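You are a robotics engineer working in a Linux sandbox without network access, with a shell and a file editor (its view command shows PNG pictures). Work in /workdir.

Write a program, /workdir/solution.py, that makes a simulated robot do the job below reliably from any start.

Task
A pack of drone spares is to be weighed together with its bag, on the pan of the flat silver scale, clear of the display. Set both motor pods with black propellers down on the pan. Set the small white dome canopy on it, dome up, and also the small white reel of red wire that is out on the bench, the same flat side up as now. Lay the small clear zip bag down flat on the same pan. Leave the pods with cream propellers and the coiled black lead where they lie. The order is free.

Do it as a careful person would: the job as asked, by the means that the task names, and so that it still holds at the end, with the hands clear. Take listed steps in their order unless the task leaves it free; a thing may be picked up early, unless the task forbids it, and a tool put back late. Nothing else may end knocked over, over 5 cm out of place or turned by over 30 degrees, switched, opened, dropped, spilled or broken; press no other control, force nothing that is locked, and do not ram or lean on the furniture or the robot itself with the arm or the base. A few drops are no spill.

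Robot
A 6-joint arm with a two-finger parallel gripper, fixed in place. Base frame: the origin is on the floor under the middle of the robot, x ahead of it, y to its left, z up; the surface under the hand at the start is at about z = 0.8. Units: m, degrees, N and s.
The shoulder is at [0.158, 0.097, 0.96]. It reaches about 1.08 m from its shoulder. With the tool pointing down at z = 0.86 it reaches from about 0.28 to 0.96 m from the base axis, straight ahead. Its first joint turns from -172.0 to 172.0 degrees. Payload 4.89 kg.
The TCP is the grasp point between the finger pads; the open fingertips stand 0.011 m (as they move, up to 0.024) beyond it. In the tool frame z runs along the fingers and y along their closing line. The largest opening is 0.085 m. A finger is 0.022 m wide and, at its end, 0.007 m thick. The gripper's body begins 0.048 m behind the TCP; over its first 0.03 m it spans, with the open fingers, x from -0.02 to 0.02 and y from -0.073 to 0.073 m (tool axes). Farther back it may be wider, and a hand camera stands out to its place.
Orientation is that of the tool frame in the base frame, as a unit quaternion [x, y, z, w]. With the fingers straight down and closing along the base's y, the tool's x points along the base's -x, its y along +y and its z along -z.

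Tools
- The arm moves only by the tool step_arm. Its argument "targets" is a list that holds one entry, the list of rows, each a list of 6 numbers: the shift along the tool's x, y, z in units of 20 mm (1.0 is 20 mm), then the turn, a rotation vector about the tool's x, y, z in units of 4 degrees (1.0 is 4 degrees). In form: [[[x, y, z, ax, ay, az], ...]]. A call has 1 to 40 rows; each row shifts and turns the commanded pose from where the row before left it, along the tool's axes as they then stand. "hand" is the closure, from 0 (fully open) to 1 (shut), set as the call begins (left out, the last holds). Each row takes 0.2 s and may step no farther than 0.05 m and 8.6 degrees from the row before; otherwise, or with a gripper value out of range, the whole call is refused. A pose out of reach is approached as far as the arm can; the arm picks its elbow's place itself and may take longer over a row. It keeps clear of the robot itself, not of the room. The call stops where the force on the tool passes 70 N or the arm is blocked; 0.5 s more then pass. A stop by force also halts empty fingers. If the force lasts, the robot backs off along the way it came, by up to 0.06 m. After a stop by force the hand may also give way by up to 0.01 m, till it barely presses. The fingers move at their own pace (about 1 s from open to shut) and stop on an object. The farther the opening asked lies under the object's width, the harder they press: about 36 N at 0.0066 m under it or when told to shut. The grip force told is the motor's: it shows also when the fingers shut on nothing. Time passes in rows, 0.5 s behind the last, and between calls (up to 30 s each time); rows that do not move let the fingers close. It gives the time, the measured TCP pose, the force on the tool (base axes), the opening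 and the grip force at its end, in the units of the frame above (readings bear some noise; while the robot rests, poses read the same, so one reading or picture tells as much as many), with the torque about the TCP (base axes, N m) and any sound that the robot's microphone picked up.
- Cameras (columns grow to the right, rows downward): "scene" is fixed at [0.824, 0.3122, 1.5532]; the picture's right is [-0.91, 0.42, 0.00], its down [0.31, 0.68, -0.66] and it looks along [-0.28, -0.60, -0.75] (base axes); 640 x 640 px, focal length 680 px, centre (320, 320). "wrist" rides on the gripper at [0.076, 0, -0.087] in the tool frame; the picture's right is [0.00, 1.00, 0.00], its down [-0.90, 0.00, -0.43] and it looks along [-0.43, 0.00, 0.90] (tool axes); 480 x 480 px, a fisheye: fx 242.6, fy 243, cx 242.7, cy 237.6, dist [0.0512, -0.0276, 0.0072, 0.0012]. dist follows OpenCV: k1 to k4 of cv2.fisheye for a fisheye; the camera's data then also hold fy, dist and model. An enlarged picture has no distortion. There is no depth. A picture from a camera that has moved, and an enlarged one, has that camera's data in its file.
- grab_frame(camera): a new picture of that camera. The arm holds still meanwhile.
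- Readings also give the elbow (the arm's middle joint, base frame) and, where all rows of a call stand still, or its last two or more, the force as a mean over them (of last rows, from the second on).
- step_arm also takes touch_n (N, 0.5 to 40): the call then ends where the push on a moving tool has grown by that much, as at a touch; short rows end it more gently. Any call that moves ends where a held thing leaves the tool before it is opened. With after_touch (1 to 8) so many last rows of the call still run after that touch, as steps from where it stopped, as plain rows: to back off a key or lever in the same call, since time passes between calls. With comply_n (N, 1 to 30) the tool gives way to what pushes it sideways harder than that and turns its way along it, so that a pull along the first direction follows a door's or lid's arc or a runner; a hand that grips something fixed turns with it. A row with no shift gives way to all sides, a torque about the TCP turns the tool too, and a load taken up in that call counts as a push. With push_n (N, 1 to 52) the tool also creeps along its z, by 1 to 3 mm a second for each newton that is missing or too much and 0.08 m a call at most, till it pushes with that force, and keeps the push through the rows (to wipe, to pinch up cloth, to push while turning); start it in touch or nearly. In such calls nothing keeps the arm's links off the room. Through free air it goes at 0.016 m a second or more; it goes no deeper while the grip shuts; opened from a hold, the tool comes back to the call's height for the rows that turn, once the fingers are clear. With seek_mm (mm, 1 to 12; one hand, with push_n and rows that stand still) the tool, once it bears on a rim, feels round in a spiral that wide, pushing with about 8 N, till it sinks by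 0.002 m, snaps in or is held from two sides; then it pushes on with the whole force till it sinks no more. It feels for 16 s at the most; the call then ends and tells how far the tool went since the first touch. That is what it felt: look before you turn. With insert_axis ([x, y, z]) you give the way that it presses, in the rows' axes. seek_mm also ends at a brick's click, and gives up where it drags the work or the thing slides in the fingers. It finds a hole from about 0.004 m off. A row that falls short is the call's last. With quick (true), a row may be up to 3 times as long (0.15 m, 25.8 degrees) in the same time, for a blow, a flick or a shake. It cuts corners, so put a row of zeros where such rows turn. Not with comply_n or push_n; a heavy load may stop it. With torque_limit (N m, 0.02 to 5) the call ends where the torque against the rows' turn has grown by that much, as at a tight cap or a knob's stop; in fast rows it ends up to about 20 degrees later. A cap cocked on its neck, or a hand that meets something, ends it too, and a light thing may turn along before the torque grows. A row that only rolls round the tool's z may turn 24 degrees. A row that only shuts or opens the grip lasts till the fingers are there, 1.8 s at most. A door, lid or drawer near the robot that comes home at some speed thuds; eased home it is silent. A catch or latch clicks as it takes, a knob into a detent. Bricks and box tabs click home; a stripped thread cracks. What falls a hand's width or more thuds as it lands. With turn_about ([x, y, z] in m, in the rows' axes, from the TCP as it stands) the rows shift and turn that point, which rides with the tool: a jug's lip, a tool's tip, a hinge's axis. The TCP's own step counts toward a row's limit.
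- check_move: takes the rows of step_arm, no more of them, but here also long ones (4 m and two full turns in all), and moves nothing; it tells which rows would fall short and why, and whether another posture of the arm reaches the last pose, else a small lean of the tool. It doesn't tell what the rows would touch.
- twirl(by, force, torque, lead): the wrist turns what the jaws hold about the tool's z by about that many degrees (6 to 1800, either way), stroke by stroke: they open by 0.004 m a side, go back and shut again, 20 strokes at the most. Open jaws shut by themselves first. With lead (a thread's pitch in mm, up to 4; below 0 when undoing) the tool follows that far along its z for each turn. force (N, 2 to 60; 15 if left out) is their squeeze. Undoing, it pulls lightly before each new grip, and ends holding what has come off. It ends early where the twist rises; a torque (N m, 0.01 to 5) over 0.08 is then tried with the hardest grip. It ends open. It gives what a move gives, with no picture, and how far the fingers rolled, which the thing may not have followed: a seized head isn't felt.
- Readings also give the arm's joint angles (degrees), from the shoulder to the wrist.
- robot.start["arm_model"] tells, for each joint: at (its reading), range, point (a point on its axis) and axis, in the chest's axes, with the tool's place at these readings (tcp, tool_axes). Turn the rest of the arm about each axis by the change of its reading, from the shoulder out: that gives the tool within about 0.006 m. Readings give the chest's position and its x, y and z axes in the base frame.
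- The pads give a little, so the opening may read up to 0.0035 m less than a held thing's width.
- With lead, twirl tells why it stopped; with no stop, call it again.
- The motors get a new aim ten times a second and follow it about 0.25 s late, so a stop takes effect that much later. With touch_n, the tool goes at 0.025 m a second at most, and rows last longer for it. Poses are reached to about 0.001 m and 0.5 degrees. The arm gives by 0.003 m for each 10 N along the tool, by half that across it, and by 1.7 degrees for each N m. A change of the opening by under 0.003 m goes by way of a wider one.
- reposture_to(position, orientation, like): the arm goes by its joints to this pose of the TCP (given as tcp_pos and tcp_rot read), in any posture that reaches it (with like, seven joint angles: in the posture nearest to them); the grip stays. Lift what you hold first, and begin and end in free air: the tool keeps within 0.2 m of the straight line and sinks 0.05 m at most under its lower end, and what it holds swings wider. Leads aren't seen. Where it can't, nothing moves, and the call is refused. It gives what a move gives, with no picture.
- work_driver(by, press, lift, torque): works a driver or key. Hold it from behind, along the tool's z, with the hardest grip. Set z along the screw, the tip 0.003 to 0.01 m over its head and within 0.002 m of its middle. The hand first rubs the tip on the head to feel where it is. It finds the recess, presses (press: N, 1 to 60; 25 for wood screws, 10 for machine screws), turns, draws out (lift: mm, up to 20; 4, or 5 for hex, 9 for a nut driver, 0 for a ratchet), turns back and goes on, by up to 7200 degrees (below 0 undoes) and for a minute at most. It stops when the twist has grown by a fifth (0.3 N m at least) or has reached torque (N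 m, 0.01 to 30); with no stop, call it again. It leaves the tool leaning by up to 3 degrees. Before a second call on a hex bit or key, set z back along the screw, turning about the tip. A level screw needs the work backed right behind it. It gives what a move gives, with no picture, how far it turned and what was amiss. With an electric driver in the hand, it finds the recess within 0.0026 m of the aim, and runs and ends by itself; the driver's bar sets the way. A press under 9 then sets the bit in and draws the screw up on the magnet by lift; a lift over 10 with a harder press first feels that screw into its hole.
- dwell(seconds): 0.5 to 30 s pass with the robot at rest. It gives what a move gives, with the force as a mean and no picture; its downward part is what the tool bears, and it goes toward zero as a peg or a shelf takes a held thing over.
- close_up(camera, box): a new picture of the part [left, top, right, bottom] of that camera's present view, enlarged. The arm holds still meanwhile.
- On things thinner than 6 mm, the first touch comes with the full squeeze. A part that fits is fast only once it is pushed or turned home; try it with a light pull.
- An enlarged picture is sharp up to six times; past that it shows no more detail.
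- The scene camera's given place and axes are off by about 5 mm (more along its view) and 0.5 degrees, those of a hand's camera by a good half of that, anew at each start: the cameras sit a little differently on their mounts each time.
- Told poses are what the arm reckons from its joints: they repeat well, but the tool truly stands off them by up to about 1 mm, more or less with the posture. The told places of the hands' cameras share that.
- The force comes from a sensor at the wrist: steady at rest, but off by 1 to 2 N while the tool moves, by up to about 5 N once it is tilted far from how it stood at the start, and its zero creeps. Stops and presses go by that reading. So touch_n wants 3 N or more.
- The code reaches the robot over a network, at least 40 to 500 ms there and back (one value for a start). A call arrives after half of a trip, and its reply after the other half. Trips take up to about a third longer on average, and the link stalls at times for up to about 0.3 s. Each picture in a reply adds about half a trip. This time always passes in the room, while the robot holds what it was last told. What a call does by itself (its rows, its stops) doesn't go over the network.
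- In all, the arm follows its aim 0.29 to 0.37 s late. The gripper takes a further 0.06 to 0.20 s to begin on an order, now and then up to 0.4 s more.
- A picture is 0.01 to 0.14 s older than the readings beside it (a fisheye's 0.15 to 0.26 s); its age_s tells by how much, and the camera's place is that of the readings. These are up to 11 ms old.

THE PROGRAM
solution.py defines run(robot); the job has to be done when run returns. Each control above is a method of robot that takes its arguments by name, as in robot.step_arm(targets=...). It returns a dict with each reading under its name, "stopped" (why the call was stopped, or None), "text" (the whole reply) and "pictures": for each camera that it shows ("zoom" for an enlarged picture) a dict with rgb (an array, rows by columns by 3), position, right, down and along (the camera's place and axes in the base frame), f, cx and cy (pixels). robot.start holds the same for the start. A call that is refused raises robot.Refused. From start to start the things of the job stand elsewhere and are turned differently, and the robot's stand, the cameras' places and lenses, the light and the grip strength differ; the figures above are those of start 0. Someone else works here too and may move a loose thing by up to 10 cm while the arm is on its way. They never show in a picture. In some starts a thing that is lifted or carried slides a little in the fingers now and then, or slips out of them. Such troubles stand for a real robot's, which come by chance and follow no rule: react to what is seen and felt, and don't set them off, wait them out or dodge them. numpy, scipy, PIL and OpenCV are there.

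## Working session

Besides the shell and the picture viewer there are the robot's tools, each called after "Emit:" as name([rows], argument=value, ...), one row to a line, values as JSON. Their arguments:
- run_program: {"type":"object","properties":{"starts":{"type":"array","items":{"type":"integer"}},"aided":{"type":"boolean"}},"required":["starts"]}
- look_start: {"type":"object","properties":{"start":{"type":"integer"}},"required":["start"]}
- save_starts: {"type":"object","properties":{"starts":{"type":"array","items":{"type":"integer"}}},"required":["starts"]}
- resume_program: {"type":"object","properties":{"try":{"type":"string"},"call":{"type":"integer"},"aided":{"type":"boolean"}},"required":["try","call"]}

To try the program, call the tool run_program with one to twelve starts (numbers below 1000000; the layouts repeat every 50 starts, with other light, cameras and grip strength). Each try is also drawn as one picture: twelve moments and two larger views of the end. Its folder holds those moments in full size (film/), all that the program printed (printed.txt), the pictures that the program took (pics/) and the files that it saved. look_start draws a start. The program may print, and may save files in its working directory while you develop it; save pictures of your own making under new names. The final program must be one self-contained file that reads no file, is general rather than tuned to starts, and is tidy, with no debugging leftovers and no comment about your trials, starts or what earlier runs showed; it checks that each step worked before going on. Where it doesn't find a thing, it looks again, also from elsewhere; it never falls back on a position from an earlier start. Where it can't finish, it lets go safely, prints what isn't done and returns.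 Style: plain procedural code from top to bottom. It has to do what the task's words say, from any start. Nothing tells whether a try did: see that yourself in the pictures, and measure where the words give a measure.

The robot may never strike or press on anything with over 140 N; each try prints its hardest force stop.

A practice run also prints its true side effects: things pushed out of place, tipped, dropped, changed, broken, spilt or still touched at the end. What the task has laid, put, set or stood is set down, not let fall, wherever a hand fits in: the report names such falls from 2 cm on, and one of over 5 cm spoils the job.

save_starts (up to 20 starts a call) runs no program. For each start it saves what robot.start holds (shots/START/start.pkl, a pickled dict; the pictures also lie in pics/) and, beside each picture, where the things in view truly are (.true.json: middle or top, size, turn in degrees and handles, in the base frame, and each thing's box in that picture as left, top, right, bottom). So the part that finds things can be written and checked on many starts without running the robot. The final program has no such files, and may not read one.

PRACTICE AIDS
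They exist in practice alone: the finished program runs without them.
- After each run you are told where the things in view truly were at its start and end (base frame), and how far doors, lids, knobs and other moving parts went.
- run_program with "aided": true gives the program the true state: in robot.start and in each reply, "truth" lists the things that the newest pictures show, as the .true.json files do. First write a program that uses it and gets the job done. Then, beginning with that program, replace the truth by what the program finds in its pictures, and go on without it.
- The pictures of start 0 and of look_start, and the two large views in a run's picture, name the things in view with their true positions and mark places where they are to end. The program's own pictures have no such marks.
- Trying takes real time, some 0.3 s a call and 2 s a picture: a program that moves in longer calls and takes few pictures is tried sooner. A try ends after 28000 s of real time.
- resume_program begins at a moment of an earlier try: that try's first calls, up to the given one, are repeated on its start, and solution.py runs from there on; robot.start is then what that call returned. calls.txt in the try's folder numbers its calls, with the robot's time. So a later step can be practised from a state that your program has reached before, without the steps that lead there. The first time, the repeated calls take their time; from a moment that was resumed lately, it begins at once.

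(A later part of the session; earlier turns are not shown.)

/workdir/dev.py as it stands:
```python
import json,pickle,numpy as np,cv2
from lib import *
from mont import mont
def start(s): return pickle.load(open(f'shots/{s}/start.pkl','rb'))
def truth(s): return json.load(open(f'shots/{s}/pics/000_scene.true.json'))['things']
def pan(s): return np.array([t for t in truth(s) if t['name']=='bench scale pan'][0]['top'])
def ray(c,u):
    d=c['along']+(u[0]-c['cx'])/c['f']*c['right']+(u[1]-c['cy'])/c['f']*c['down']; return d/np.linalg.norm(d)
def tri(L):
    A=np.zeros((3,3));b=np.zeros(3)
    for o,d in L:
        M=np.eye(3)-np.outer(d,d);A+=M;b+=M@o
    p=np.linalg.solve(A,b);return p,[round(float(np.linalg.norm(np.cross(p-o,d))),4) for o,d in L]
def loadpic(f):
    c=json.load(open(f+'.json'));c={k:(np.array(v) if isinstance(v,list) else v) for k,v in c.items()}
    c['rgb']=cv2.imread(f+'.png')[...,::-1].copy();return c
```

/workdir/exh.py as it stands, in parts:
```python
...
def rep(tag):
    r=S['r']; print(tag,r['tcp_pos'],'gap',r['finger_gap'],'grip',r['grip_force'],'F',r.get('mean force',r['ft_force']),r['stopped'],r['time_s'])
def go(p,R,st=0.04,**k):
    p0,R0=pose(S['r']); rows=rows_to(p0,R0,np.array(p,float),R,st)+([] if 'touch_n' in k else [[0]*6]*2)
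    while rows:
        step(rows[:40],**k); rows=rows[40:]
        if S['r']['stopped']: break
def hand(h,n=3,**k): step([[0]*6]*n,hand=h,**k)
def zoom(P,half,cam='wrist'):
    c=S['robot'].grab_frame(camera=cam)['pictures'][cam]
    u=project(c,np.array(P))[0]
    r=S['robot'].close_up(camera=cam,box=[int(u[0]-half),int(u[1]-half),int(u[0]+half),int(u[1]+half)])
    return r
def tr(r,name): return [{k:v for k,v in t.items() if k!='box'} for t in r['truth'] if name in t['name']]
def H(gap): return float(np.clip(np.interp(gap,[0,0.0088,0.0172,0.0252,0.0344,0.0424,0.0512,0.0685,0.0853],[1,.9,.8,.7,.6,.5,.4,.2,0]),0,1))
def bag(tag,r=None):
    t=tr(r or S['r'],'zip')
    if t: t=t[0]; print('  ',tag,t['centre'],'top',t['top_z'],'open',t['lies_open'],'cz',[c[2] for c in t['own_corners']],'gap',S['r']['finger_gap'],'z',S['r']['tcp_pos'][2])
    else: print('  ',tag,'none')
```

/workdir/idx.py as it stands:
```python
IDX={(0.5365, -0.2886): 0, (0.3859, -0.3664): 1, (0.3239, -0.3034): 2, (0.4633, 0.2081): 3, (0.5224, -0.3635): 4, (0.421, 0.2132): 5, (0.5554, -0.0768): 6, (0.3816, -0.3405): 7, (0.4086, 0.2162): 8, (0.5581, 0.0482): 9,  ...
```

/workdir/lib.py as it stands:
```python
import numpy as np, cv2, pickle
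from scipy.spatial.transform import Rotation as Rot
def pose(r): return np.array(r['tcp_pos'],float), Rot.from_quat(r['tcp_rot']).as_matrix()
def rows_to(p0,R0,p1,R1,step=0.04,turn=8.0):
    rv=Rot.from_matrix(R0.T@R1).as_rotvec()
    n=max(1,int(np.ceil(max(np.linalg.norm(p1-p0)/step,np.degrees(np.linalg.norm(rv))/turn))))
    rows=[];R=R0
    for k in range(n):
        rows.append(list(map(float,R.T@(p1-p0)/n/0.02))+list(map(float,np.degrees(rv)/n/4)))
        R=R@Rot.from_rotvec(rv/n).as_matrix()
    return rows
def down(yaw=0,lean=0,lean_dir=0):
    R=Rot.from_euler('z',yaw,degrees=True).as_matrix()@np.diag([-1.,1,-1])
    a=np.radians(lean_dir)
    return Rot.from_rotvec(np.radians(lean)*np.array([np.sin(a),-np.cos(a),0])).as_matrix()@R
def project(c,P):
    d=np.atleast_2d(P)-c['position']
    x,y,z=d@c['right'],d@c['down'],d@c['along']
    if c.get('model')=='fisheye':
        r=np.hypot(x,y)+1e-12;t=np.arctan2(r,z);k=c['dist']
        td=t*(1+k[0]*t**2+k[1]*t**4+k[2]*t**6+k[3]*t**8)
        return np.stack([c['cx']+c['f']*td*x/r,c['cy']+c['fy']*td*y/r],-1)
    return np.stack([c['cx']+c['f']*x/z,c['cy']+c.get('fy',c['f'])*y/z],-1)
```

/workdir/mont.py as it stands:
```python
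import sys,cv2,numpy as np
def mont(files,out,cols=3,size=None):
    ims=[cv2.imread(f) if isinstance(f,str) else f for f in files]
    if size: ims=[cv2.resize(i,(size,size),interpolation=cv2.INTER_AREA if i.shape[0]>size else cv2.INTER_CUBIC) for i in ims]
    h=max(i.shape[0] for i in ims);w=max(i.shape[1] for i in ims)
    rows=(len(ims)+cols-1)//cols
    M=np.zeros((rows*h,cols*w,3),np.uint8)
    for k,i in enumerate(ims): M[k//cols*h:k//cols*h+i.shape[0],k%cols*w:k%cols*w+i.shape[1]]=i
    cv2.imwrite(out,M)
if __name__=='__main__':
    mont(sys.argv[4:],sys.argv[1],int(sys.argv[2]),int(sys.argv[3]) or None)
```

Emit:
run_program(starts=[0,3], aided=true)

```text
start 0: the program ran to its end; ended at 658 s after 282 calls; force stops 0; side effects: none; picture: runs/008_start0/film.png
truly, at the start (base frame, m): black anticlockwise motor pod middle [0.842, -0.026, 0.818], turned 178.0 degrees; bench scale pan top [0.578, -0.2, 0.818], turned -90.0 degrees; black anticlockwise motor pod middle [0.789, 0.016, 0.821], turned 87.0 degrees; drone canopy middle [0.818, -0.089, 0.809], turned -90.0 degrees; wire reel middle [0.551, -0.471, 0.811], turned 58.0 degrees; zip bag middle [0.567, -0.016, 0.804], its own corners [[0.522, 0.017, 0.805], [0.516, -0.041, 0.806], [0.61, -0.05, 0.804], [0.615, 0.008, 0.805]], 100% lying open; bench scale tare button middle [0.474, -0.255, 0.819], slid to -0.0 (shut 0.0, open 0.002); bench scale middle [0.56, -0.2, 0.809], turned -90.0 degrees; arm card middle [0.732, -0.174, 0.801], turned -88.0 degrees; throttle dial middle [0.8, -0.37, 0.852], turned to 0.0 degrees (shut 0.0, open 120.0); flight cell middle [0.718, -0.496, 0.804], turned -7.0 degrees; thrust stand middle [0.83, -0.33, 0.846], turned -90.0 degrees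; micro plug middle [0.678, -0.044, 0.802], turned -93.0 degrees; thrust stand switch middle [0.866, -0.282, 0.841], turned to 0.0 degrees (shut 0.0, open 24.0); charging lead middle [0.707, -0.03, 0.801]; flight cell middle [0.71, -0.552, 0.804], turned 6.0 degrees
truly, at the end (base frame, m): black anticlockwise motor pod middle [0.842, -0.026, 0.818], turned 178.0 degrees; bench scale pan top [0.578, -0.2, 0.818], turned -90.0 degrees; black anticlockwise motor pod middle [0.789, 0.016, 0.821], turned 87.0 degrees; drone canopy middle [0.818, -0.089, 0.809], turned -90.0 degrees; wire reel middle [0.551, -0.471, 0.811], turned 58.0 degrees; zip bag middle [0.575, -0.019, 0.808], its own corners [[0.538, -0.005, 0.813], [0.533, -0.047, 0.816], [0.619, -0.033, 0.811], [0.617, 0.005, 0.812]], 79% lying open; micro plug middle [0.678, -0.044, 0.802], turned -93.0 degrees; charging lead middle [0.707, -0.03, 0.801]; USB plug middle [0.718, -0.026, 0.803], turned -124.0 degrees; arm card middle [0.697, 0.084, 0.804], turned 177.0 degrees; white clockwise motor pod middle [0.778, -0.048, 0.816], turned -63.0 degrees; guide cover middle [0.76, 0.091, 0.803], turned to -0.0 degrees (shut 0.0, open 178.0); build guide middle [0.76, 0.091, 0.802], turned -86.0 degrees; propeller middle [0.786, -0.027, 0.821], turned to 0.0 degrees (shut 0.0, open 360.0); parts list middle [0.765, 0.089, 0.8], its own corners [[0.687, 0.138, 0.8], [0.694, 0.03, 0.8], [0.844, 0.041, 0.8], [0.836, 0.148, 0.8]], 100% lying open; propeller middle [0.801, 0.034, 0.806], turned to 1.3 degrees (shut 0.0, open 360.0)
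truly, parts that move: bench scale tare button slides from 0 (shut) to 2 (open) mm: -0 at the start, -0 to -0 on the way, -0 at the end; throttle dial turns from 0 (shut) to 120 (open) degrees: 0 at the start, 0 to 0 on the way, 0 at the end; thrust stand switch turns from 0 (shut) to 24 (open) degrees: 0 at the start, 0 to 0 on the way, 0 at the end; guide cover turns from 0 (shut) to 178 (open) degrees: -0 at the start, -0 to -0 on the way, -0 at the end; propeller turns from 0 (shut) to 360 (open) degrees: 0 at the start, 0 to 0 on the way, 0 at the end; propeller turns from 0 (shut) to 360 (open) degrees: 0 at the start, 0 to 0 on the way, 0 at the end; propeller turns from 0 (shut) to 360 (open) degrees: 1.3 at the start, 1.3 to 1.3 on the way, 1.3 at the end
corner 0 got 16 8 missed 20 before 0.97 0.814
   lift [0.549, 0.002, 0.834] top 0.863 open 0.65 cz [0.86, 0.853, 0.8, 0.819] gap 0.0013 z 0.8851
   end [0.562, -0.012, 0.806] top 0.818 open 0.9 cz [0.804, 0.807, 0.818, 0.805] gap 0.0172 z 0.8592
corner 2 got 16 16 missed 22 before 0.89 0.816
   lift [0.576, -0.017, 0.847] top 0.87 open 0.77 cz [0.839, 0.832, 0.865, 0.87] gap 0.0013 z 0.8848
   end [0.573, -0.014, 0.808] top 0.816 open 0.83 cz [0.81, 0.815, 0.813, 0.808] gap 0.0181 z 0.8584
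corner 1 got 10 8 missed 8 before 0.82 0.816
   lift [0.554, -0.021, 0.83] top 0.863 open 0.61 cz [0.849, 0.86, 0.812, 0.8] gap 0.0017 z 0.8847
   end [0.57, -0.011, 0.808] top 0.816 open 0.81 cz [0.812, 0.816, 0.811, 0.81] gap 0.0115 z 0.8585
corner 3 got 10 12 missed 9 before 0.81 0.818
   lift [0.593, -0.012, 0.83] top 0.864 open 0.6 cz [0.812, 0.801, 0.858, 0.861] gap 0.0013 z 0.8854
   end [0.575, -0.019, 0.808] top 0.816 open 0.79 cz [0.813, 0.816, 0.811, 0.812] gap 0.0111 z 0.8584

start 3: the program ran to its end; ended at 510 s after 234 calls; force stops 0; side effects: none; picture: runs/008_start3/film.png
truly, at the start (base frame, m): black anticlockwise motor pod middle [0.842, -0.026, 0.818], turned 178.0 degrees; bench scale pan top [0.578, -0.2, 0.818], turned -90.0 degrees; black anticlockwise motor pod middle [0.789, 0.016, 0.821], turned 87.0 degrees; drone canopy middle [0.818, -0.089, 0.809], turned -90.0 degrees; wire reel middle [0.577, -0.555, 0.811], turned -29.0 degrees; zip bag middle [0.567, -0.016, 0.804], its own corners [[0.522, 0.017, 0.805], [0.516, -0.041, 0.806], [0.61, -0.05, 0.804], [0.615, 0.008, 0.805]], 100% lying open; arm card middle [0.697, 0.084, 0.804], turned 177.0 degrees; flight hub middle [0.75, 0.3, 0.809], turned -90.0 degrees; guide cover middle [0.76, 0.091, 0.803], turned to -0.0 degrees (shut 0.0, open 178.0); build guide middle [0.76, 0.091, 0.802], turned -86.0 degrees
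truly, at the end (base frame, m): black anticlockwise motor pod middle [0.842, -0.026, 0.818], turned 178.0 degrees; bench scale pan top [0.578, -0.2, 0.818], turned -90.0 degrees; black anticlockwise motor pod middle [0.789, 0.016, 0.821], turned 87.0 degrees; drone canopy middle [0.818, -0.089, 0.809], turned -90.0 degrees; wire reel middle [0.577, -0.555, 0.811], turned -29.0 degrees; zip bag middle [0.565, -0.036, 0.809], its own corners [[0.521, -0.016, 0.821], [0.526, -0.064, 0.815], [0.6, -0.061, 0.809], [0.606, -0.012, 0.824]], 81% lying open; micro plug middle [0.678, -0.044, 0.802], turned -93.0 degrees; bench scale middle [0.56, -0.2, 0.809], turned -90.0 degrees; charging lead middle [0.707, -0.03, 0.801]; USB plug middle [0.718, -0.026, 0.803], turned -124.0 degrees; bench scale tare button middle [0.474, -0.255, 0.819], slid to -0.0 (shut 0.0, open 0.002); arm card middle [0.697, 0.084, 0.804], turned 177.0 degrees; arm card middle [0.732, -0.174, 0.801], turned -88.0 degrees; white clockwise motor pod middle [0.778, -0.048, 0.816], turned -63.0 degrees; guide cover middle [0.76, 0.091, 0.803], turned to -0.0 degrees (shut 0.0, open 178.0); build guide middle [0.76, 0.091, 0.802], turned -86.0 degrees
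truly, parts that move: guide cover turns from 0 (shut) to 178 (open) degrees: -0 at the start, -0 to -0 on the way, -0 at the end; propeller turns from 0 (shut) to 360 (open) degrees: 1.3 at the start, 1.3 to 1.3 on the way, 1.3 at the end; bench scale tare button slides from 0 (shut) to 2 (open) mm: -0 at the start, -0 to -0 on the way, -0 at the end
corner 2 got 16 18 missed 21 before 0.99 0.81
   lift [0.574, -0.034, 0.848] top 0.866 open 0.83 cz [0.832, 0.853, 0.866, 0.848] gap 0.0008 z 0.8848
   end [0.566, -0.032, 0.806] top 0.812 open 0.93 cz [0.811, 0.803, 0.81, 0.81] gap 0.0177 z 0.8589
corner 3 got 10 22 missed 8 before 0.93 0.815
   lift [0.565, -0.025, 0.848] top 0.862 open 0.84 cz [0.848, 0.829, 0.853, 0.859] gap 0.0011 z 0.8847
   end [0.566, -0.029, 0.808] top 0.818 open 0.9 cz [0.815, 0.817, 0.811, 0.806] gap 0.012 z 0.8581
corner 0 got 12 14 missed 14 before 0.87 0.821
   lift [0.565, -0.034, 0.809] top 0.823 open 0.85 cz [0.823, 0.803, 0.81, 0.82] gap 0.0008 z 0.8851
   end [0.564, -0.034, 0.809] top 0.821 open 0.86 cz [0.819, 0.802, 0.812, 0.821] gap 0.0141 z 0.858
corner 1 got 8 22 missed 4 before 0.86 0.82
   lift [0.563, -0.036, 0.854] top 0.869 open 0.82 cz [0.864, 0.869, 0.856, 0.858] gap 0.0011 z 0.885
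   end [0.565, -0.036, 0.809] top 0.824 open 0.81 cz [0.821, 0.815, 0.809, 0.824] gap 0.0104 z 0.859
```

```bash
cd /workdir; cat > vis.py <<'E'
import numpy as np, cv2
from scipy.spatial.transform import Rotation as Rot
from scipy.optimize import least_squares
from lib import project
BENCH=0.8
def grid(centre,half,res,z):
    n=int(round(2*half/res)); t=(np.arange(n)-(n-1)/2)*res
    X,Y=np.meshgrid(centre[0]+t,centre[1]+t,indexing='ij')
    return np.stack([X,Y,np.full_like(X,z)],-1)
def sample(c,img,P):
    u=project(c,P.reshape(-1,3)).astype(np.float32).reshape(P.shape[0],-1,2)
    return cv2.remap(img,u[...,0],u[...,1],cv2.INTER_LINEAR)
def backproject(c,u,z):
    d=c['along']+np.outer((u[:,0]-c['cx'])/c['f'],c['right'])+np.outer((u[:,1]-c['cy'])/c['f'],c['down'])
    return c['position']+d*((z-c['position'][2])/d[:,2])[:,None]
def corrected(c,e):
    A=np.stack([c['right'],c['down'],c['along']],1); B=A@Rot.from_rotvec(e[3:]).as_matrix()
    return dict(c,position=c['position']+A@e[:3],right=B[:,0],down=B[:,1],along=B[:,2])
def calibrate(views,centre,half=0.09,res=0.0004):
    G=grid(centre,half,res,BENCH); F=[];M=[]
    for c in views:
        im=sample(c,c['rgb'],G).astype(np.float32)
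        g=np.log(im.sum(2)+10); F.append(np.clip(cv2.GaussianBlur(g,(0,0),1)-cv2.GaussianBlur(g,(0,0),4),-.05,.15))
        s=cv2.GaussianBlur(im,(0,0),2); M.append((s[...,2]>1.05*s[...,1])&(s[...,2]>40))
    T,S=24,24; pairs=[]
    for a in range(len(views)):
      for b in range(a):
        A=[];B=[]
        for i in range(T+S,len(G)-T-S,20):
          for j in range(T+S,len(G)-T-S,20):
            if M[a][i-T:i+T,j-T:j+T].mean()<.99 or M[b][i-T:i+T,j-T:j+T].mean()<.95: continue
            m=cv2.matchTemplate(F[b][i-T-S:i+T+S,j-T-S:j+T+S],F[a][i-T:i+T,j-T:j+T],cv2.TM_CCOEFF_NORMED)
            _,v,_,(x,y)=cv2.minMaxLoc(m)
            if v>.6 and 0<x<2*S and 0<y<2*S: A.append(G[i,j]);B.append(G[i+y-S,j+x-S])
        if A: pairs.append((a,b,project(views[a],np.array(A)),project(views[b],np.array(B))))
    def res_(e):
        V=[corrected(c,e) for c in views]
        return np.concatenate([(backproject(V[a],ua,BENCH)-backproject(V[b],ub,BENCH))[:,:2].ravel()/.0003 for a,b,ua,ub in pairs]+[e[:3]/.003,e[3:]/.005])
    r=least_squares(res_,np.zeros(6),loss='soft_l1',x_scale=.001)
    print([(a,b,len(u)) for a,b,u,_ in pairs],'before',np.median(abs(res_(np.zeros(6))))*.3,'after',np.median(abs(r.fun))*.3,np.round(r.x[:3]*1000,2),np.round(np.degrees(r.x[3:]),2))
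    return r.x
E
python3 - <<'E'
from dev import *
from vis import *
V=[loadpic(f'runs/003_start0/pics/{n:03d}_zoom') for n in (3,7,17,26)]
e=calibrate(V,[0.81,-0.02],0.11)
calibrate(V[1:],[0.81,-0.02],0.11)
np.save('e003.npy',e)
E
```

```text
[(1, 0, 100), (2, 0, 63), (2, 1, 52), (3, 0, 54), (3, 1, 47), (3, 2, 39)] before 0.7887437209843405 after 0.1096577105162075 [ 0.46  0.26 -4.14] [ 0.06  0.05 -0.1 ]
[(1, 0, 52), (2, 0, 47), (2, 1, 39)] before 0.7856832498443472 after 0.030043579101038387 [-1.3   0.14 -4.47] [ 0.03  0.48 -0.97]
```

```bash
cd /workdir; python3 - <<'E'
from dev import *
from vis import *
e=np.load('e003.npy')
V=[corrected(loadpic(f'runs/003_start0/pics/{n:03d}_zoom'),e) for n in (9,19,28)]
off=[(1280,0),(640,0),(640,640)]
K={'hub':[(1497,291),(932,168),(970,1017)],'prop1':[(1503,437),(717,167),(1155,1017)],'prop2':[(1526,115),None,(790,983)],
'free':[(1441,470),(803,208),(1067,1162)],'low':[None,(1172,175),(766,980)],'j1':[(1450,378),(948,222),(945,1153)],'j2':[(1483,175),(1146,208),(785,1052)],
'red':[(1704,315),(940,410),(997,837)],'pins':[(1752,325),(920,455),(1017,780)],'bodyend':[(1702,322),(922,400),(1012,838)],'collar':[(1625,310),(920,335),(997,905)],
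'k1':[(1560,372),(935,300),(990,1020)],'k2':[(1590,225),(1085,298),(850,965)],'r1':[(1612,338),(893,335),(1025,935)],'r2':[(1615,272),(960,298),(952,898)]}
P={}
for k,us in K.items():
    p,r=tri([(c['position'],ray(c,(np.array(u)-o)*.75)) for c,u,o in zip(V,us,off) if u]); P[k]=p; print(k,np.round(p,4),r)
a=P['hub']-P['bodyend'];a/=np.linalg.norm(a)
m=(P['j1']+P['j2'])/2-P['collar'];m-=a*(m@a);m/=np.linalg.norm(m)
R=np.stack([m,np.cross(a,m),a],1);print(R)
for k,p in P.items():
    q=(p-P['collar'])@R*1000;print(k,np.round(q,1),'r %.1f ang %.0f'%(np.hypot(*q[:2]),np.degrees(np.arctan2(q[1],q[0]))))
pickle.dump((P['collar'],R),open('podA.pkl','wb'))
E
```

```text
hub [ 0.8491 -0.0458  0.8052] [0.0003, 0.0003, 0.0003]
prop1 [ 0.8799 -0.0461  0.8055] [0.0004, 0.0004, 0.0003]
prop2 [ 0.8184 -0.0405  0.8014] [0.0017, 0.0017]
free [ 0.8593 -0.0503  0.8371] [0.0001, 0.0003, 0.0002]
low [ 0.8151 -0.043   0.7989] [0.0004, 0.0004]
j1 [ 0.8415 -0.0482  0.8374] [0.0006, 0.0004, 0.0003]
j2 [ 0.8181 -0.0441  0.8183] [0.0002, 0.0003, 0.0002]
red [ 0.8499 -0.0101  0.8105] [0.0001, 0.0003, 0.0003]
pins [ 0.8533 -0.0017  0.8086] [0.0004, 0.0004, 0.0005]
bodyend [ 0.8527 -0.0108  0.8089] [0.0003, 0.0002, 0.0002]
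collar [ 0.8512 -0.0227  0.809 ] [0.0013, 0.0011, 0.0002]
k1 [ 0.8478 -0.033   0.8263] [0.0013, 0.0019, 0.0008]
k2 [ 0.8278 -0.0292  0.8161] [0.0013, 0.0014, 0.0004]
r1 [ 0.8543 -0.0249  0.8136] [0.0017, 0.0012, 0.001]
r2 [ 0.8461 -0.0252  0.8031] [0.0004, 0.0005, 0.0009]
[[-0.66783546 -0.73732782 -0.10170292]
 [-0.00933224  0.14492486 -0.98939865]
 [ 0.74425043 -0.65980639 -0.10366688]]
hub [-1.2  0.7 23.5] r 1.4 ang 147
prop1 [-21.5 -22.2  20.6] r 30.9 ang -134
prop2 [16.4 26.6 21.7] r 31.3 ang 58
free [ 15.8 -28.5  23.6] r 32.6 ang -61
low [16.8 30.4 24.8] r 34.7 ang 61
j1 [ 27.9 -15.2  23.3] r 31.8 ang -29
j2 [29.2 15.2 23.5] r 33.0 ang 27
red [  1.9   1.8 -12.5] r 2.6 ang 44
pins [ -1.9   1.8 -20.9] r 2.6 ang 136
bodyend [ -1.2   0.7 -11.9] r 1.4 ang 147
collar [0. 0. 0.] r 0.0 ang 0
k1 [ 15.3 -10.4   8.8] r 18.5 ang -34
k2 [21.  11.7  8.1] r 24.0 ang 29
r1 [ 1.4 -5.6  1.3] r 5.8 ang -76
r2 [-0.9  7.3  3.6] r 7.4 ang 97
```

```bash
cd /workdir; cat > podm.py <<'E'
import numpy as np, cv2
from scipy.spatial.transform import Rotation as Rot
def polar(r,deg,z):
    r,a,z=np.broadcast_arrays(r,np.radians(deg),z); return np.stack([r*np.cos(a),r*np.sin(a),z],-1)/1000.
def along(knots,n):
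    K=np.array(knots,float); t=np.linspace(0,len(K)-1,n); return np.stack([np.interp(t,np.arange(len(K)),K[:,i]) for i in range(3)],1)
def darkness(rgb,pxmm):
    v=cv2.GaussianBlur(rgb.max(2).astype(np.float32),(0,0),0.6)
    k=lambda d: cv2.getStructuringElement(cv2.MORPH_ELLIPSE,(int(d*pxmm)|1,)*2)
    v=cv2.morphologyEx(v,cv2.MORPH_OPEN,k(1.0))
    small=cv2.resize(v.astype(np.uint8),None,fx=1/pxmm,fy=1/pxmm,interpolation=cv2.INTER_AREA)
    bg=cv2.resize(cv2.medianBlur(small,51),v.shape[::-1]).astype(np.float32)
    return np.clip((0.68-v/(bg+1))/0.25,0,1)
E
python3 - <<'E'
from dev import *
from vis import *
from podm import *
from scipy.optimize import minimize
from scipy.ndimage import map_coordinates
e=np.load('e003.npy')
V=[corrected(loadpic(f'runs/003_start0/pics/{n:03d}_zoom'),e) for n in (9,19,28,11,21,30)]
D=[darkness(c['rgb'],c['f']/215) for c in V]
DB=[cv2.GaussianBlur(d,(0,0),3) for d in D]
t0,R0=pickle.load(open('podA.pkl','rb'))
def model(s):
    arc=polar(s[0],np.linspace(-59,59,30),s[1])
    st=along(polar(np.array([7,s[2],s[5],s[0]-1]),np.array([s[8],s[3],s[6],s[9]]),np.array([s[10],s[4],s[7],s[1]-2])),19)
    body=polar(0,0,np.r_[np.linspace(-10,8,8),21,22])
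    return np.r_[arc,st,st*[1,-1,1],body]
s0=np.array([33.5,24,20,33,7,29,28,13,75,28,2.])
# second pod from a few points
off=[(0,640),(1280,0),(1280,640)]
K={'hub':[(418,1035),(1479,372),(1730,812)],'end':[(365,828),(1695,315),(1480,895)],'free':[(536,1135),(1493,553),(1706,805)],'low':[(208,1078),(1408,190),(1810,1010)]}
P={k:tri([(c['position'],ray(c,(np.array(u)-o)*.75)) for c,u,o in zip(V[3:],us,off)])[0] for k,us in K.items()}
a=P['hub']-P['end'];a/=np.linalg.norm(a);t1=P['end']+.012*a
m=(P['free']+P['low'])/2-t1;m-=a*(m@a);m/=np.linalg.norm(m);R1=np.stack([m,np.cross(a,m),a],1)
def poses(x): return [(t+x[k*6:k*6+3]/1000,R@Rot.from_rotvec(x[k*6+3:k*6+6]/30).as_matrix()) for k,(t,R) in enumerate([(t0,R0),(t1,R1)])]
def cost(x):
    M=model(s0+x[12:]*[1,1,1,3,1,1,3,1,3,3,1]);c=0
    for k,(t,R) in enumerate(poses(x)):
        for i in range(3*k,3*k+3):
            u=project(V[i],M@R.T+t);c-=map_coordinates(DB[i],u.T[::-1],order=1).mean()
    return c+1e-3*(x[12:]**2).sum()
r=minimize(cost,np.zeros(23),method='Powell');x=r.x;s=s0+x[12:]*[1,1,1,3,1,1,3,1,3,3,1];print(r.fun,np.round(s,1))
ims=[]
for k,(t,R) in enumerate(poses(x)):
    print(np.round(t,4),np.round(R,3))
    for i in range(3*k,3*k+3):
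        im=V[i]['rgb'][...,::-1].copy()
        for u in project(V[i],model(s)@R.T+t): cv2.circle(im,tuple(np.round(u).astype(int)),1,(0,0,255),-1)
        for z in (-21,-12,0,10,20):
            for u in project(V[i],polar(6.,np.arange(0,360,20),z)@R.T+t): cv2.circle(im,tuple(np.round(u).astype(int)),0,(0,255,255),-1)
        ims.append(im)
pickle.dump(poses(x),open('pods.pkl','wb'))
mont(ims+[np.dstack([(d*255).astype(np.uint8)]*3) for d in D[1:5:1]][:3],'v/a.png',3)
E
```

```text
-5.073269410102135 [32.9 24.1 21.1 34.2  7.5 27.4 29.5 11.3 72.5 28.2  3.9]
[ 0.8504 -0.0225  0.8078] [[-0.63  -0.769 -0.11 ]
 [-0.02   0.158 -0.987]
 [ 0.777 -0.62  -0.115]]
[0.783  0.0281 0.8074] [[ 0.227  0.204  0.952]
 [-0.635 -0.711  0.303]
 [ 0.739 -0.673 -0.032]]
```

View /workdir/v/a.png

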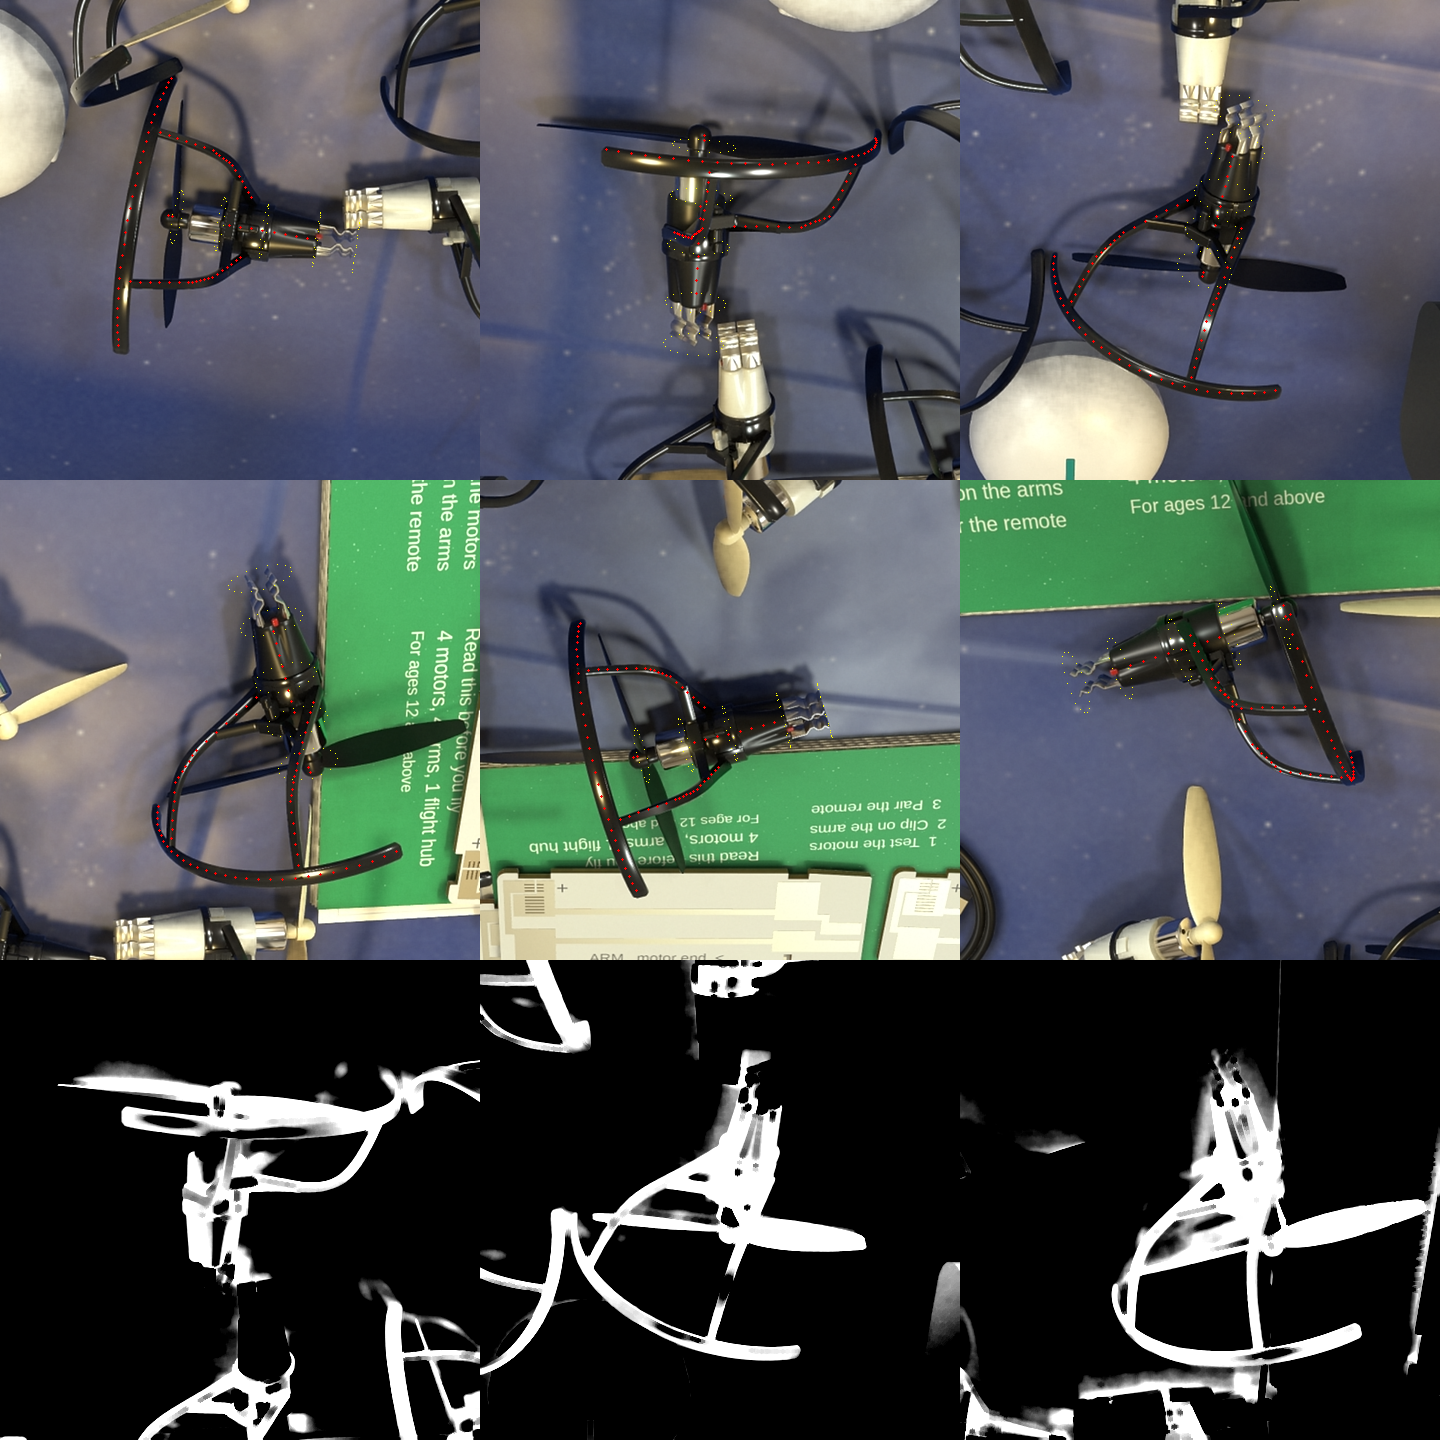

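```bash
cd /workdir; cat > ex4.py <<'E'
def tip(g): return float(np.interp(g,[0,0.017,0.034,0.051,0.0685,0.0853],[0.0243,0.0243,0.023,0.0205,0.0165,0.0106]))
def Rz(a): return Rot.from_euler('z',a,degrees=True).as_matrix()
def run(robot):
    S['robot']=robot;S['r']=robot.start
    pan=np.array(tr(S['r'],'scale pan')[0]['top']); off=pan-[0.578,-0.2,0.818]; Z=np.array([0,0,1.])
    # bag
    t=tr(S['r'],'zip')[0]; C=np.array(t['own_corners']); i=1
    c=C[i]; e1=C[(i+1)%4]-c; e2=C[i-1]-c; e1[2]=e2[2]=0
    n=e1/np.linalg.norm(e1)+e2/np.linalg.norm(e2); n/=np.linalg.norm(n)
    yaw=(np.degrees(np.arctan2(n[1],n[0]))-90+90)%180-90; R=down(yaw); b=np.array(t['centre'])
    for gap,d in [(10,14),(12,16),(16,14),(20,10)]:
        g=c+d*n/1000
        go([g[0],g[1],0.835],R,hand=H(gap/1000)); go([g[0],g[1],0.81],R,0.003,touch_n=3); hand(1.0,5,push_n=10); rep('pinch %d'%gap)
        go([g[0],g[1],0.835],R,0.01)
        if S['r']['finger_gap']>0.0006: break
    go([g[0],g[1],0.92],R,0.02); bag('lift')
    q=pan+[-0.04,0.026,0]+Rz(95.5)@(g-b); R=Rz(95.5)@R
    go([q[0],q[1],0.92],R,0.03); bag('carried',zoom(pan+Z*.03,60,'scene'))
    go([q[0],q[1],0.85],R,0.01); go([q[0],q[1],0.83],R,0.003,touch_n=3); hand(H(gap/1000+.002),4,push_n=4); go([q[0],q[1],0.9],R,0.01); bag('end')
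    def move(name,g,R,gap,close,q,turn,lift):
        go(g+Z*0.07,R,hand=H(gap)); go(g+Z*.02,R); go(g,R,0.005); rep(name+' at')
        hand(H(close),5); rep('grip'); zoom(g,50,'scene')
        go(g+Z*lift,R,0.015); rep('lift'); print(tr(S['r'],name))
        zoom(g+Z*(lift-.03),110)
        R=Rz(turn)@R
        go(q+Z*(lift-.018),R,0.03); go(q+Z*0.006,R,0.01); go(q-Z*.003,R,0.002,touch_n=3); rep('put %.4f'%q[2])
        hand(H(gap),4); go(q+Z*.06,R,0.015); print(tr(S['r'],name))
    p=np.array(tr(robot.start,'reel')[0]['centre']); g=np.r_[p[:2],0.802+tip(.044)]
    move('reel',g,down(90),0.058,0.036,np.r_[pan[:2]+[-0.046,-0.049],g[2]+.018],0,0.04)
    p=np.array(tr(robot.start,'canopy')[0]['centre']); g=np.r_[p[:2],0.801+tip(.045)]
    move('canopy',g,down(90),0.058,0.040,np.r_[pan[:2]+[0.016,0],g[2]+.018],-90,0.04)
    for t,Rp,v in [([0.8504,-0.0225,0.8078],[[-0.63,-0.769,-0.11],[-0.02,0.158,-0.987],[0.777,-0.62,-0.115]],-0.037),([0.783,0.0281,0.8074],[[0.227,0.204,0.952],[-0.635,-0.711,0.303],[0.739,-0.673,-0.032]],0.040)]:
        t=np.array(t)+off;Rp=Rot.from_matrix(Rp).as_matrix(); a=Rp[:,2]
        ph=np.radians(-55); p=t+Rp@[.033*np.cos(ph),.033*np.sin(ph),.024]
        z=-Z+a*a[2]; z/=np.linalg.norm(z); y=a if a[1]>0 else -a
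        R=np.stack([np.cross(y,z),y,z],1); g=p+z*(0.009-0.0243)
        turn=-np.degrees(np.arctan2(a[1],a[0]))
        q=np.r_[pan[:2]+[0.042,v],t[2]+.018]+Rz(turn)@(g-t)
        move('black',g,R,0.016,0,q,turn,0.05)
    go(pan+[0.05,0,0.14],down()); zoom(pan,130); zoom(pan,60,'scene')
E
cat lib.py idx.py exh.py ex4.py > solution.py
```

```text
(no output)
```

Emit:
run_program(starts=[0], aided=true)

```text
start 0: the program ran to its end; ended at 127 s after 73 calls; force stops 0; side effects: none; picture: runs/009_start0/film.png
truly, at the start (base frame, m): black anticlockwise motor pod middle [0.842, -0.026, 0.818], turned 178.0 degrees; bench scale pan top [0.578, -0.2, 0.818], turned -90.0 degrees; black anticlockwise motor pod middle [0.789, 0.016, 0.821], turned 87.0 degrees; drone canopy middle [0.818, -0.089, 0.809], turned -90.0 degrees; wire reel middle [0.551, -0.471, 0.811], turned 58.0 degrees; zip bag middle [0.567, -0.016, 0.804], its own corners [[0.522, 0.017, 0.805], [0.516, -0.041, 0.806], [0.61, -0.05, 0.804], [0.615, 0.008, 0.805]], 100% lying open; bench scale tare button middle [0.474, -0.255, 0.819], slid to -0.0 (shut 0.0, open 0.002); bench scale middle [0.56, -0.2, 0.809], turned -90.0 degrees; arm card middle [0.732, -0.174, 0.801], turned -88.0 degrees; throttle dial middle [0.8, -0.37, 0.852], turned to 0.0 degrees (shut 0.0, open 120.0); flight cell middle [0.718, -0.496, 0.804], turned -7.0 degrees; thrust stand middle [0.83, -0.33, 0.846], turned -90.0 degrees; micro plug middle [0.678, -0.044, 0.802], turned -93.0 degrees; thrust stand switch middle [0.866, -0.282, 0.841], turned to 0.0 degrees (shut 0.0, open 24.0); charging lead middle [0.707, -0.03, 0.801]; flight cell middle [0.71, -0.552, 0.804], turned 6.0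 degrees
truly, at the end (base frame, m): black anticlockwise motor pod middle [0.625, -0.244, 0.836], turned -86.0 degrees; bench scale pan top [0.578, -0.2, 0.818], turned -90.0 degrees; black anticlockwise motor pod middle [0.626, -0.171, 0.839], turned 51.0 degrees; drone canopy middle [0.594, -0.202, 0.827], turned -180.0 degrees; wire reel middle [0.532, -0.251, 0.829], turned 63.0 degrees; zip bag middle [0.536, -0.176, 0.825], its own corners [[0.515, -0.228, 0.828], [0.566, -0.215, 0.831], [0.56, -0.128, 0.819], [0.502, -0.134, 0.824]], 95% lying open; propeller middle [0.642, -0.235, 0.823], turned to -0.0 degrees (shut 0.0, open 360.0); propeller middle [0.642, -0.159, 0.823], turned to -0.6 degrees (shut 0.0, open 360.0); bench scale middle [0.56, -0.2, 0.809], turned -90.0 degrees; arm card middle [0.732, -0.174, 0.801], turned -88.0 degrees; bench scale tare button middle [0.474, -0.255, 0.819], slid to -0.0 (shut 0.0, open 0.002); micro plug middle [0.678, -0.044, 0.802], turned -93.0 degrees; charging lead middle [0.707, -0.03, 0.801]; USB plug middle [0.718, -0.026, 0.803], turned -124.0 degrees; white clockwise motor pod middle [0.778, -0.048, 0.816], turned -63.0 degrees; throttle dial middle [0.8, -0.37, 0.852], turned to 0.0 degrees (shut 0.0, open 120.0)
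truly, parts that move: bench scale tare button slides from 0 (shut) to 2 (open) mm: -0 at the start, -0 to -0 on the way, -0 at the end; throttle dial turns from 0 (shut) to 120 (open) degrees: 0 at the start, 0 to 0 on the way, 0 at the end; thrust stand switch turns from 0 (shut) to 24 (open) degrees: 0 at the start, 0 to 0 on the way, 0 at the end; propeller turns from 0 (shut) to 360 (open) degrees: 0 at the start, 0 to 0 on the way, -0 at the end; guide cover turns from 0 (shut) to 178 (open) degrees: -0 at the start, -0 to -0 on the way, -0 at the end; charger mode slider slides from 0 (shut) to 32 (open) mm: 0 at the start, 0 to 0 on the way, 0 at the end; charger start key slides from 0 (shut) to 2 (open) mm: -0 at the start, -0 to -0 on the way, -0 at the end; propeller turns from 0 (shut) to 360 (open) degrees: 0 at the start, 0 to 0 on the way, 0 at the end
commanded pose now lies on the row's line, as far along as the tool got 69.2
[{'name': 'drone canopy', 'centre': [0.594, -0.202, 0.827], 'size': [0.047, 0.045, 0.018], 'yaw': -180.0, 'tilt': 0, 'foot_top_z': [0.818, 0.837]}]
black at [0.8564, -0.0526, 0.852] gap 0.016 grip 0.1 F [0.01, 0.46, -0.01] None 79.8
grip [0.8564, -0.0526, 0.8522] gap 0.0032 grip 31.4 F [0.07, 0.53, 0.14] None 82.3
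lift [0.8562, -0.0526, 0.9014] gap 0.0032 grip 30.7 F [-0.27, 0.82, -0.87] None 84.9
[{'name': 'black anticlockwise motor pod', 'centre': [0.841, -0.026, 0.867], 'size': [0.041, 0.058, 0.046], 'yaw': 176.0, 'tilt': 93, 'foot_top_z': [0.83, 0.903]}, {'name': 'black anticlockwise motor pod', 'centre': [0.789, 0.016, 0.821], 'size': [0.043, 0.042, 0.046], 'yaw': 87.0, 'tilt': 91, 'foot_top_z': [0.797, 0.844]}]
put 0.8697 [0.6491, -0.2279, 0.8752] gap 0.0032 grip 31.2 F [0.0, 0.4, 0.7] stopped in row 3: the force on the tool changed by as much as was asked; the commanded pose now lies on the row's line, as far along as the tool got 92.3
[{'name': 'black anticlockwise motor pod', 'centre': [0.625, -0.244, 0.836], 'size': [0.041, 0.058, 0.046], 'yaw': -86.0, 'tilt': 95, 'foot_top_z': [0.798, 0.873]}, {'name': 'black anticlockwise motor pod', 'centre': [0.789, 0.016, 0.821], 'size': [0.043, 0.042, 0.046], 'yaw': 87.0, 'tilt': 91, 'foot_top_z': [0.797, 0.844]}]
black at [0.8055, 0.0432, 0.8541] gap 0.016 grip 0.0 F [-0.3, 0.21, 1.02] None 105.8
grip [0.8055, 0.0432, 0.8541] gap 0.0032 grip 31.1 F [-0.2, 0.49, 0.57] None 108.5
lift [0.8051, 0.0426, 0.9042] gap 0.0032 grip 32.0 F [-0.17, 0.4, -0.13] None 111.1
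[{'name': 'black anticlockwise motor pod', 'centre': [0.625, -0.244, 0.836], 'size': [0.041, 0.058, 0.046], 'yaw': -86.0, 'tilt': 95, 'foot_top_z': [0.798, 0.873]}, {'name': 'black anticlockwise motor pod', 'centre': [0.791, 0.017, 0.865], 'size': [0.043, 0.042, 0.046], 'yaw': 137.0, 'tilt': 89, 'foot_top_z': [0.843, 0.888]}]
put 0.8721 [0.6458, -0.1529, 0.8771] gap 0.0032 grip 31.6 F [0.1, 0.8, 0.7] stopped in row 3: the force on the tool changed by as much as was asked; the commanded pose now lies on the row's line, as far along as the tool got 117.7
[{'name': 'black anticlockwise motor pod', 'centre': [0.625, -0.244, 0.836], 'size': [0.041, 0.058, 0.046], 'yaw': -86.0, 'tilt': 95, 'foot_top_z': [0.798, 0.873]}, {'name': 'black anticlockwise motor pod', 'centre': [0.626, -0.171, 0.839], 'size': [0.043, 0.042, 0.046], 'yaw': 51.0, 'tilt': 95, 'foot_top_z': [0.814, 0.864]}]
```

```bash
cd /workdir; d=$(ls -d runs/* | tail -1); cut -c1-330 $d/printed.txt | sed 's/stopped in row.*got/TOUCH/;s/stopped in row.*/TOUCH/' | head -24; python3 mont.py v/a.png 4 480 $d/pics/*zoom.png
```

```text
pinch 10 [0.5273, -0.0326, 0.8247] gap 0.0017 grip 4.8 F [-0.55, 0.31, 10.16] None 11.5
   lift [0.557, -0.019, 0.874] top 0.898 open 0.86 cz [0.887, 0.896, 0.86, 0.852] gap 0.0017 z 0.92
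   carried [0.552, -0.191, 0.864] top 0.898 open 0.64 cz [0.88, 0.894, 0.85, 0.826] gap 0.0017 z 0.9195
   end [0.536, -0.176, 0.825] top 0.835 open 0.95 cz [0.828, 0.831, 0.819, 0.823] gap 0.0115 z 0.8988
reel at [0.5516, -0.4706, 0.8237] gap 0.058 grip 0.0 F [0.15, 0.25, 0.81] None 34.5
grip [0.5514, -0.4704, 0.8238] gap 0.0437 grip 34.5 F [0.13, 0.1, 0.9] None 37.3
lift [0.5511, -0.4714, 0.8628] gap 0.0437 grip 35.4 F [0.37, 0.17, -0.77] None 39.8
[{'name': 'wire reel', 'centre': [0.551, -0.472, 0.85], 'size': [0.044, 0.044, 0.022], 'yaw': 58.0, 'tilt': 1, 'foot_top_z': [0.839, 0.861]}]
put 0.8415 [0.5322, -0.2497, 0.8563] gap 0.0433 grip 35.4 F [0.3, 0.5, 1.3] TOUCH 46.0
[{'name': 'wire reel', 'centre': [0.532, -0.251, 0.829], 'size': [0.044, 0.044, 0.022], 'yaw': 63.0, 'tilt': 0, 'foot_top_z': [0.818, 0.84]}]
canopy at [0.8187, -0.0897, 0.8219] gap 0.058 grip 0.1 F [-0.04, 0.39, 0.09] None 57.0
grip [0.8185, -0.0896, 0.822] gap 0.0443 grip 21.1 F [0.18, 0.34, 0.19] None 59.4
lift [0.8185, -0.0886, 0.8622] gap 0.0443 grip 21.2 F [-0.17, 0.59, -0.23] None 61.8
[{'name': 'drone canopy', 'centre': [0.818, -0.088, 0.851], 'size': [0.047, 0.045, 0.018], 'yaw': -90.0, 'tilt': 3, 'foot_top_z': [0.84, 0.862]}]
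put 0.8404 [0.5943, -0.2009, 0.8434] gap 0.0441 grip 18.9 F [-0.1, 0.9, 0.4] TOUCH 69.2
[{'name': 'drone canopy', 'centre': [0.594, -0.202, 0.827], 'size': [0.047, 0.045, 0.018], 'yaw': -180.0, 'tilt': 0, 'foot_top_z': [0.818, 0.837]}]
black at [0.8564, -0.0526, 0.852] gap 0.016 grip 0.1 F [0.01, 0.46, -0.01] None 79.8
grip [0.8564, -0.0526, 0.8522] gap 0.0032 grip 31.4 F [0.07, 0.53, 0.14] None 82.3
lift [0.8562, -0.0526, 0.9014] gap 0.0032 grip 30.7 F [-0.27, 0.82, -0.87] None 84.9
[{'name': 'black anticlockwise motor pod', 'centre': [0.841, -0.026, 0.867], 'size': [0.041, 0.058, 0.046], 'yaw': 176.0, 'tilt': 93, 'foot_top_z': [0.83, 0.903]}, {'name': 'black anticlockwise motor pod', 'centre': [0.789, 0.016, 0.821], 'size': [0.043, 0.042, 0.046], 'yaw': 87.0, 'tilt': 91, 'foot_top_z': [0.797, 0.844]}]
put 0.8697 [0.6491, -0.2279, 0.8752] gap 0.0032 grip 31.2 F [0.0, 0.4, 0.7] TOUCH 92.3
[{'name': 'black anticlockwise motor pod', 'centre': [0.625, -0.244, 0.836], 'size': [0.041, 0.058, 0.046], 'yaw': -86.0, 'tilt': 95, 'foot_top_z': [0.798, 0.873]}, {'name': 'black anticlockwise motor pod', 'centre': [0.789, 0.016, 0.821], 'size': [0.043, 0.042, 0.046], 'yaw': 87.0, 'tilt': 91, 'foot_top_z': [0.797, 0.844]}]
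black at [0.8055, 0.0432, 0.8541] gap 0.016 grip 0.0 F [-0.3, 0.21, 1.02] None 105.8
grip [0.8055, 0.0432, 0.8541] gap 0.0032 grip 31.1 F [-0.2, 0.49, 0.57] None 108.5
```

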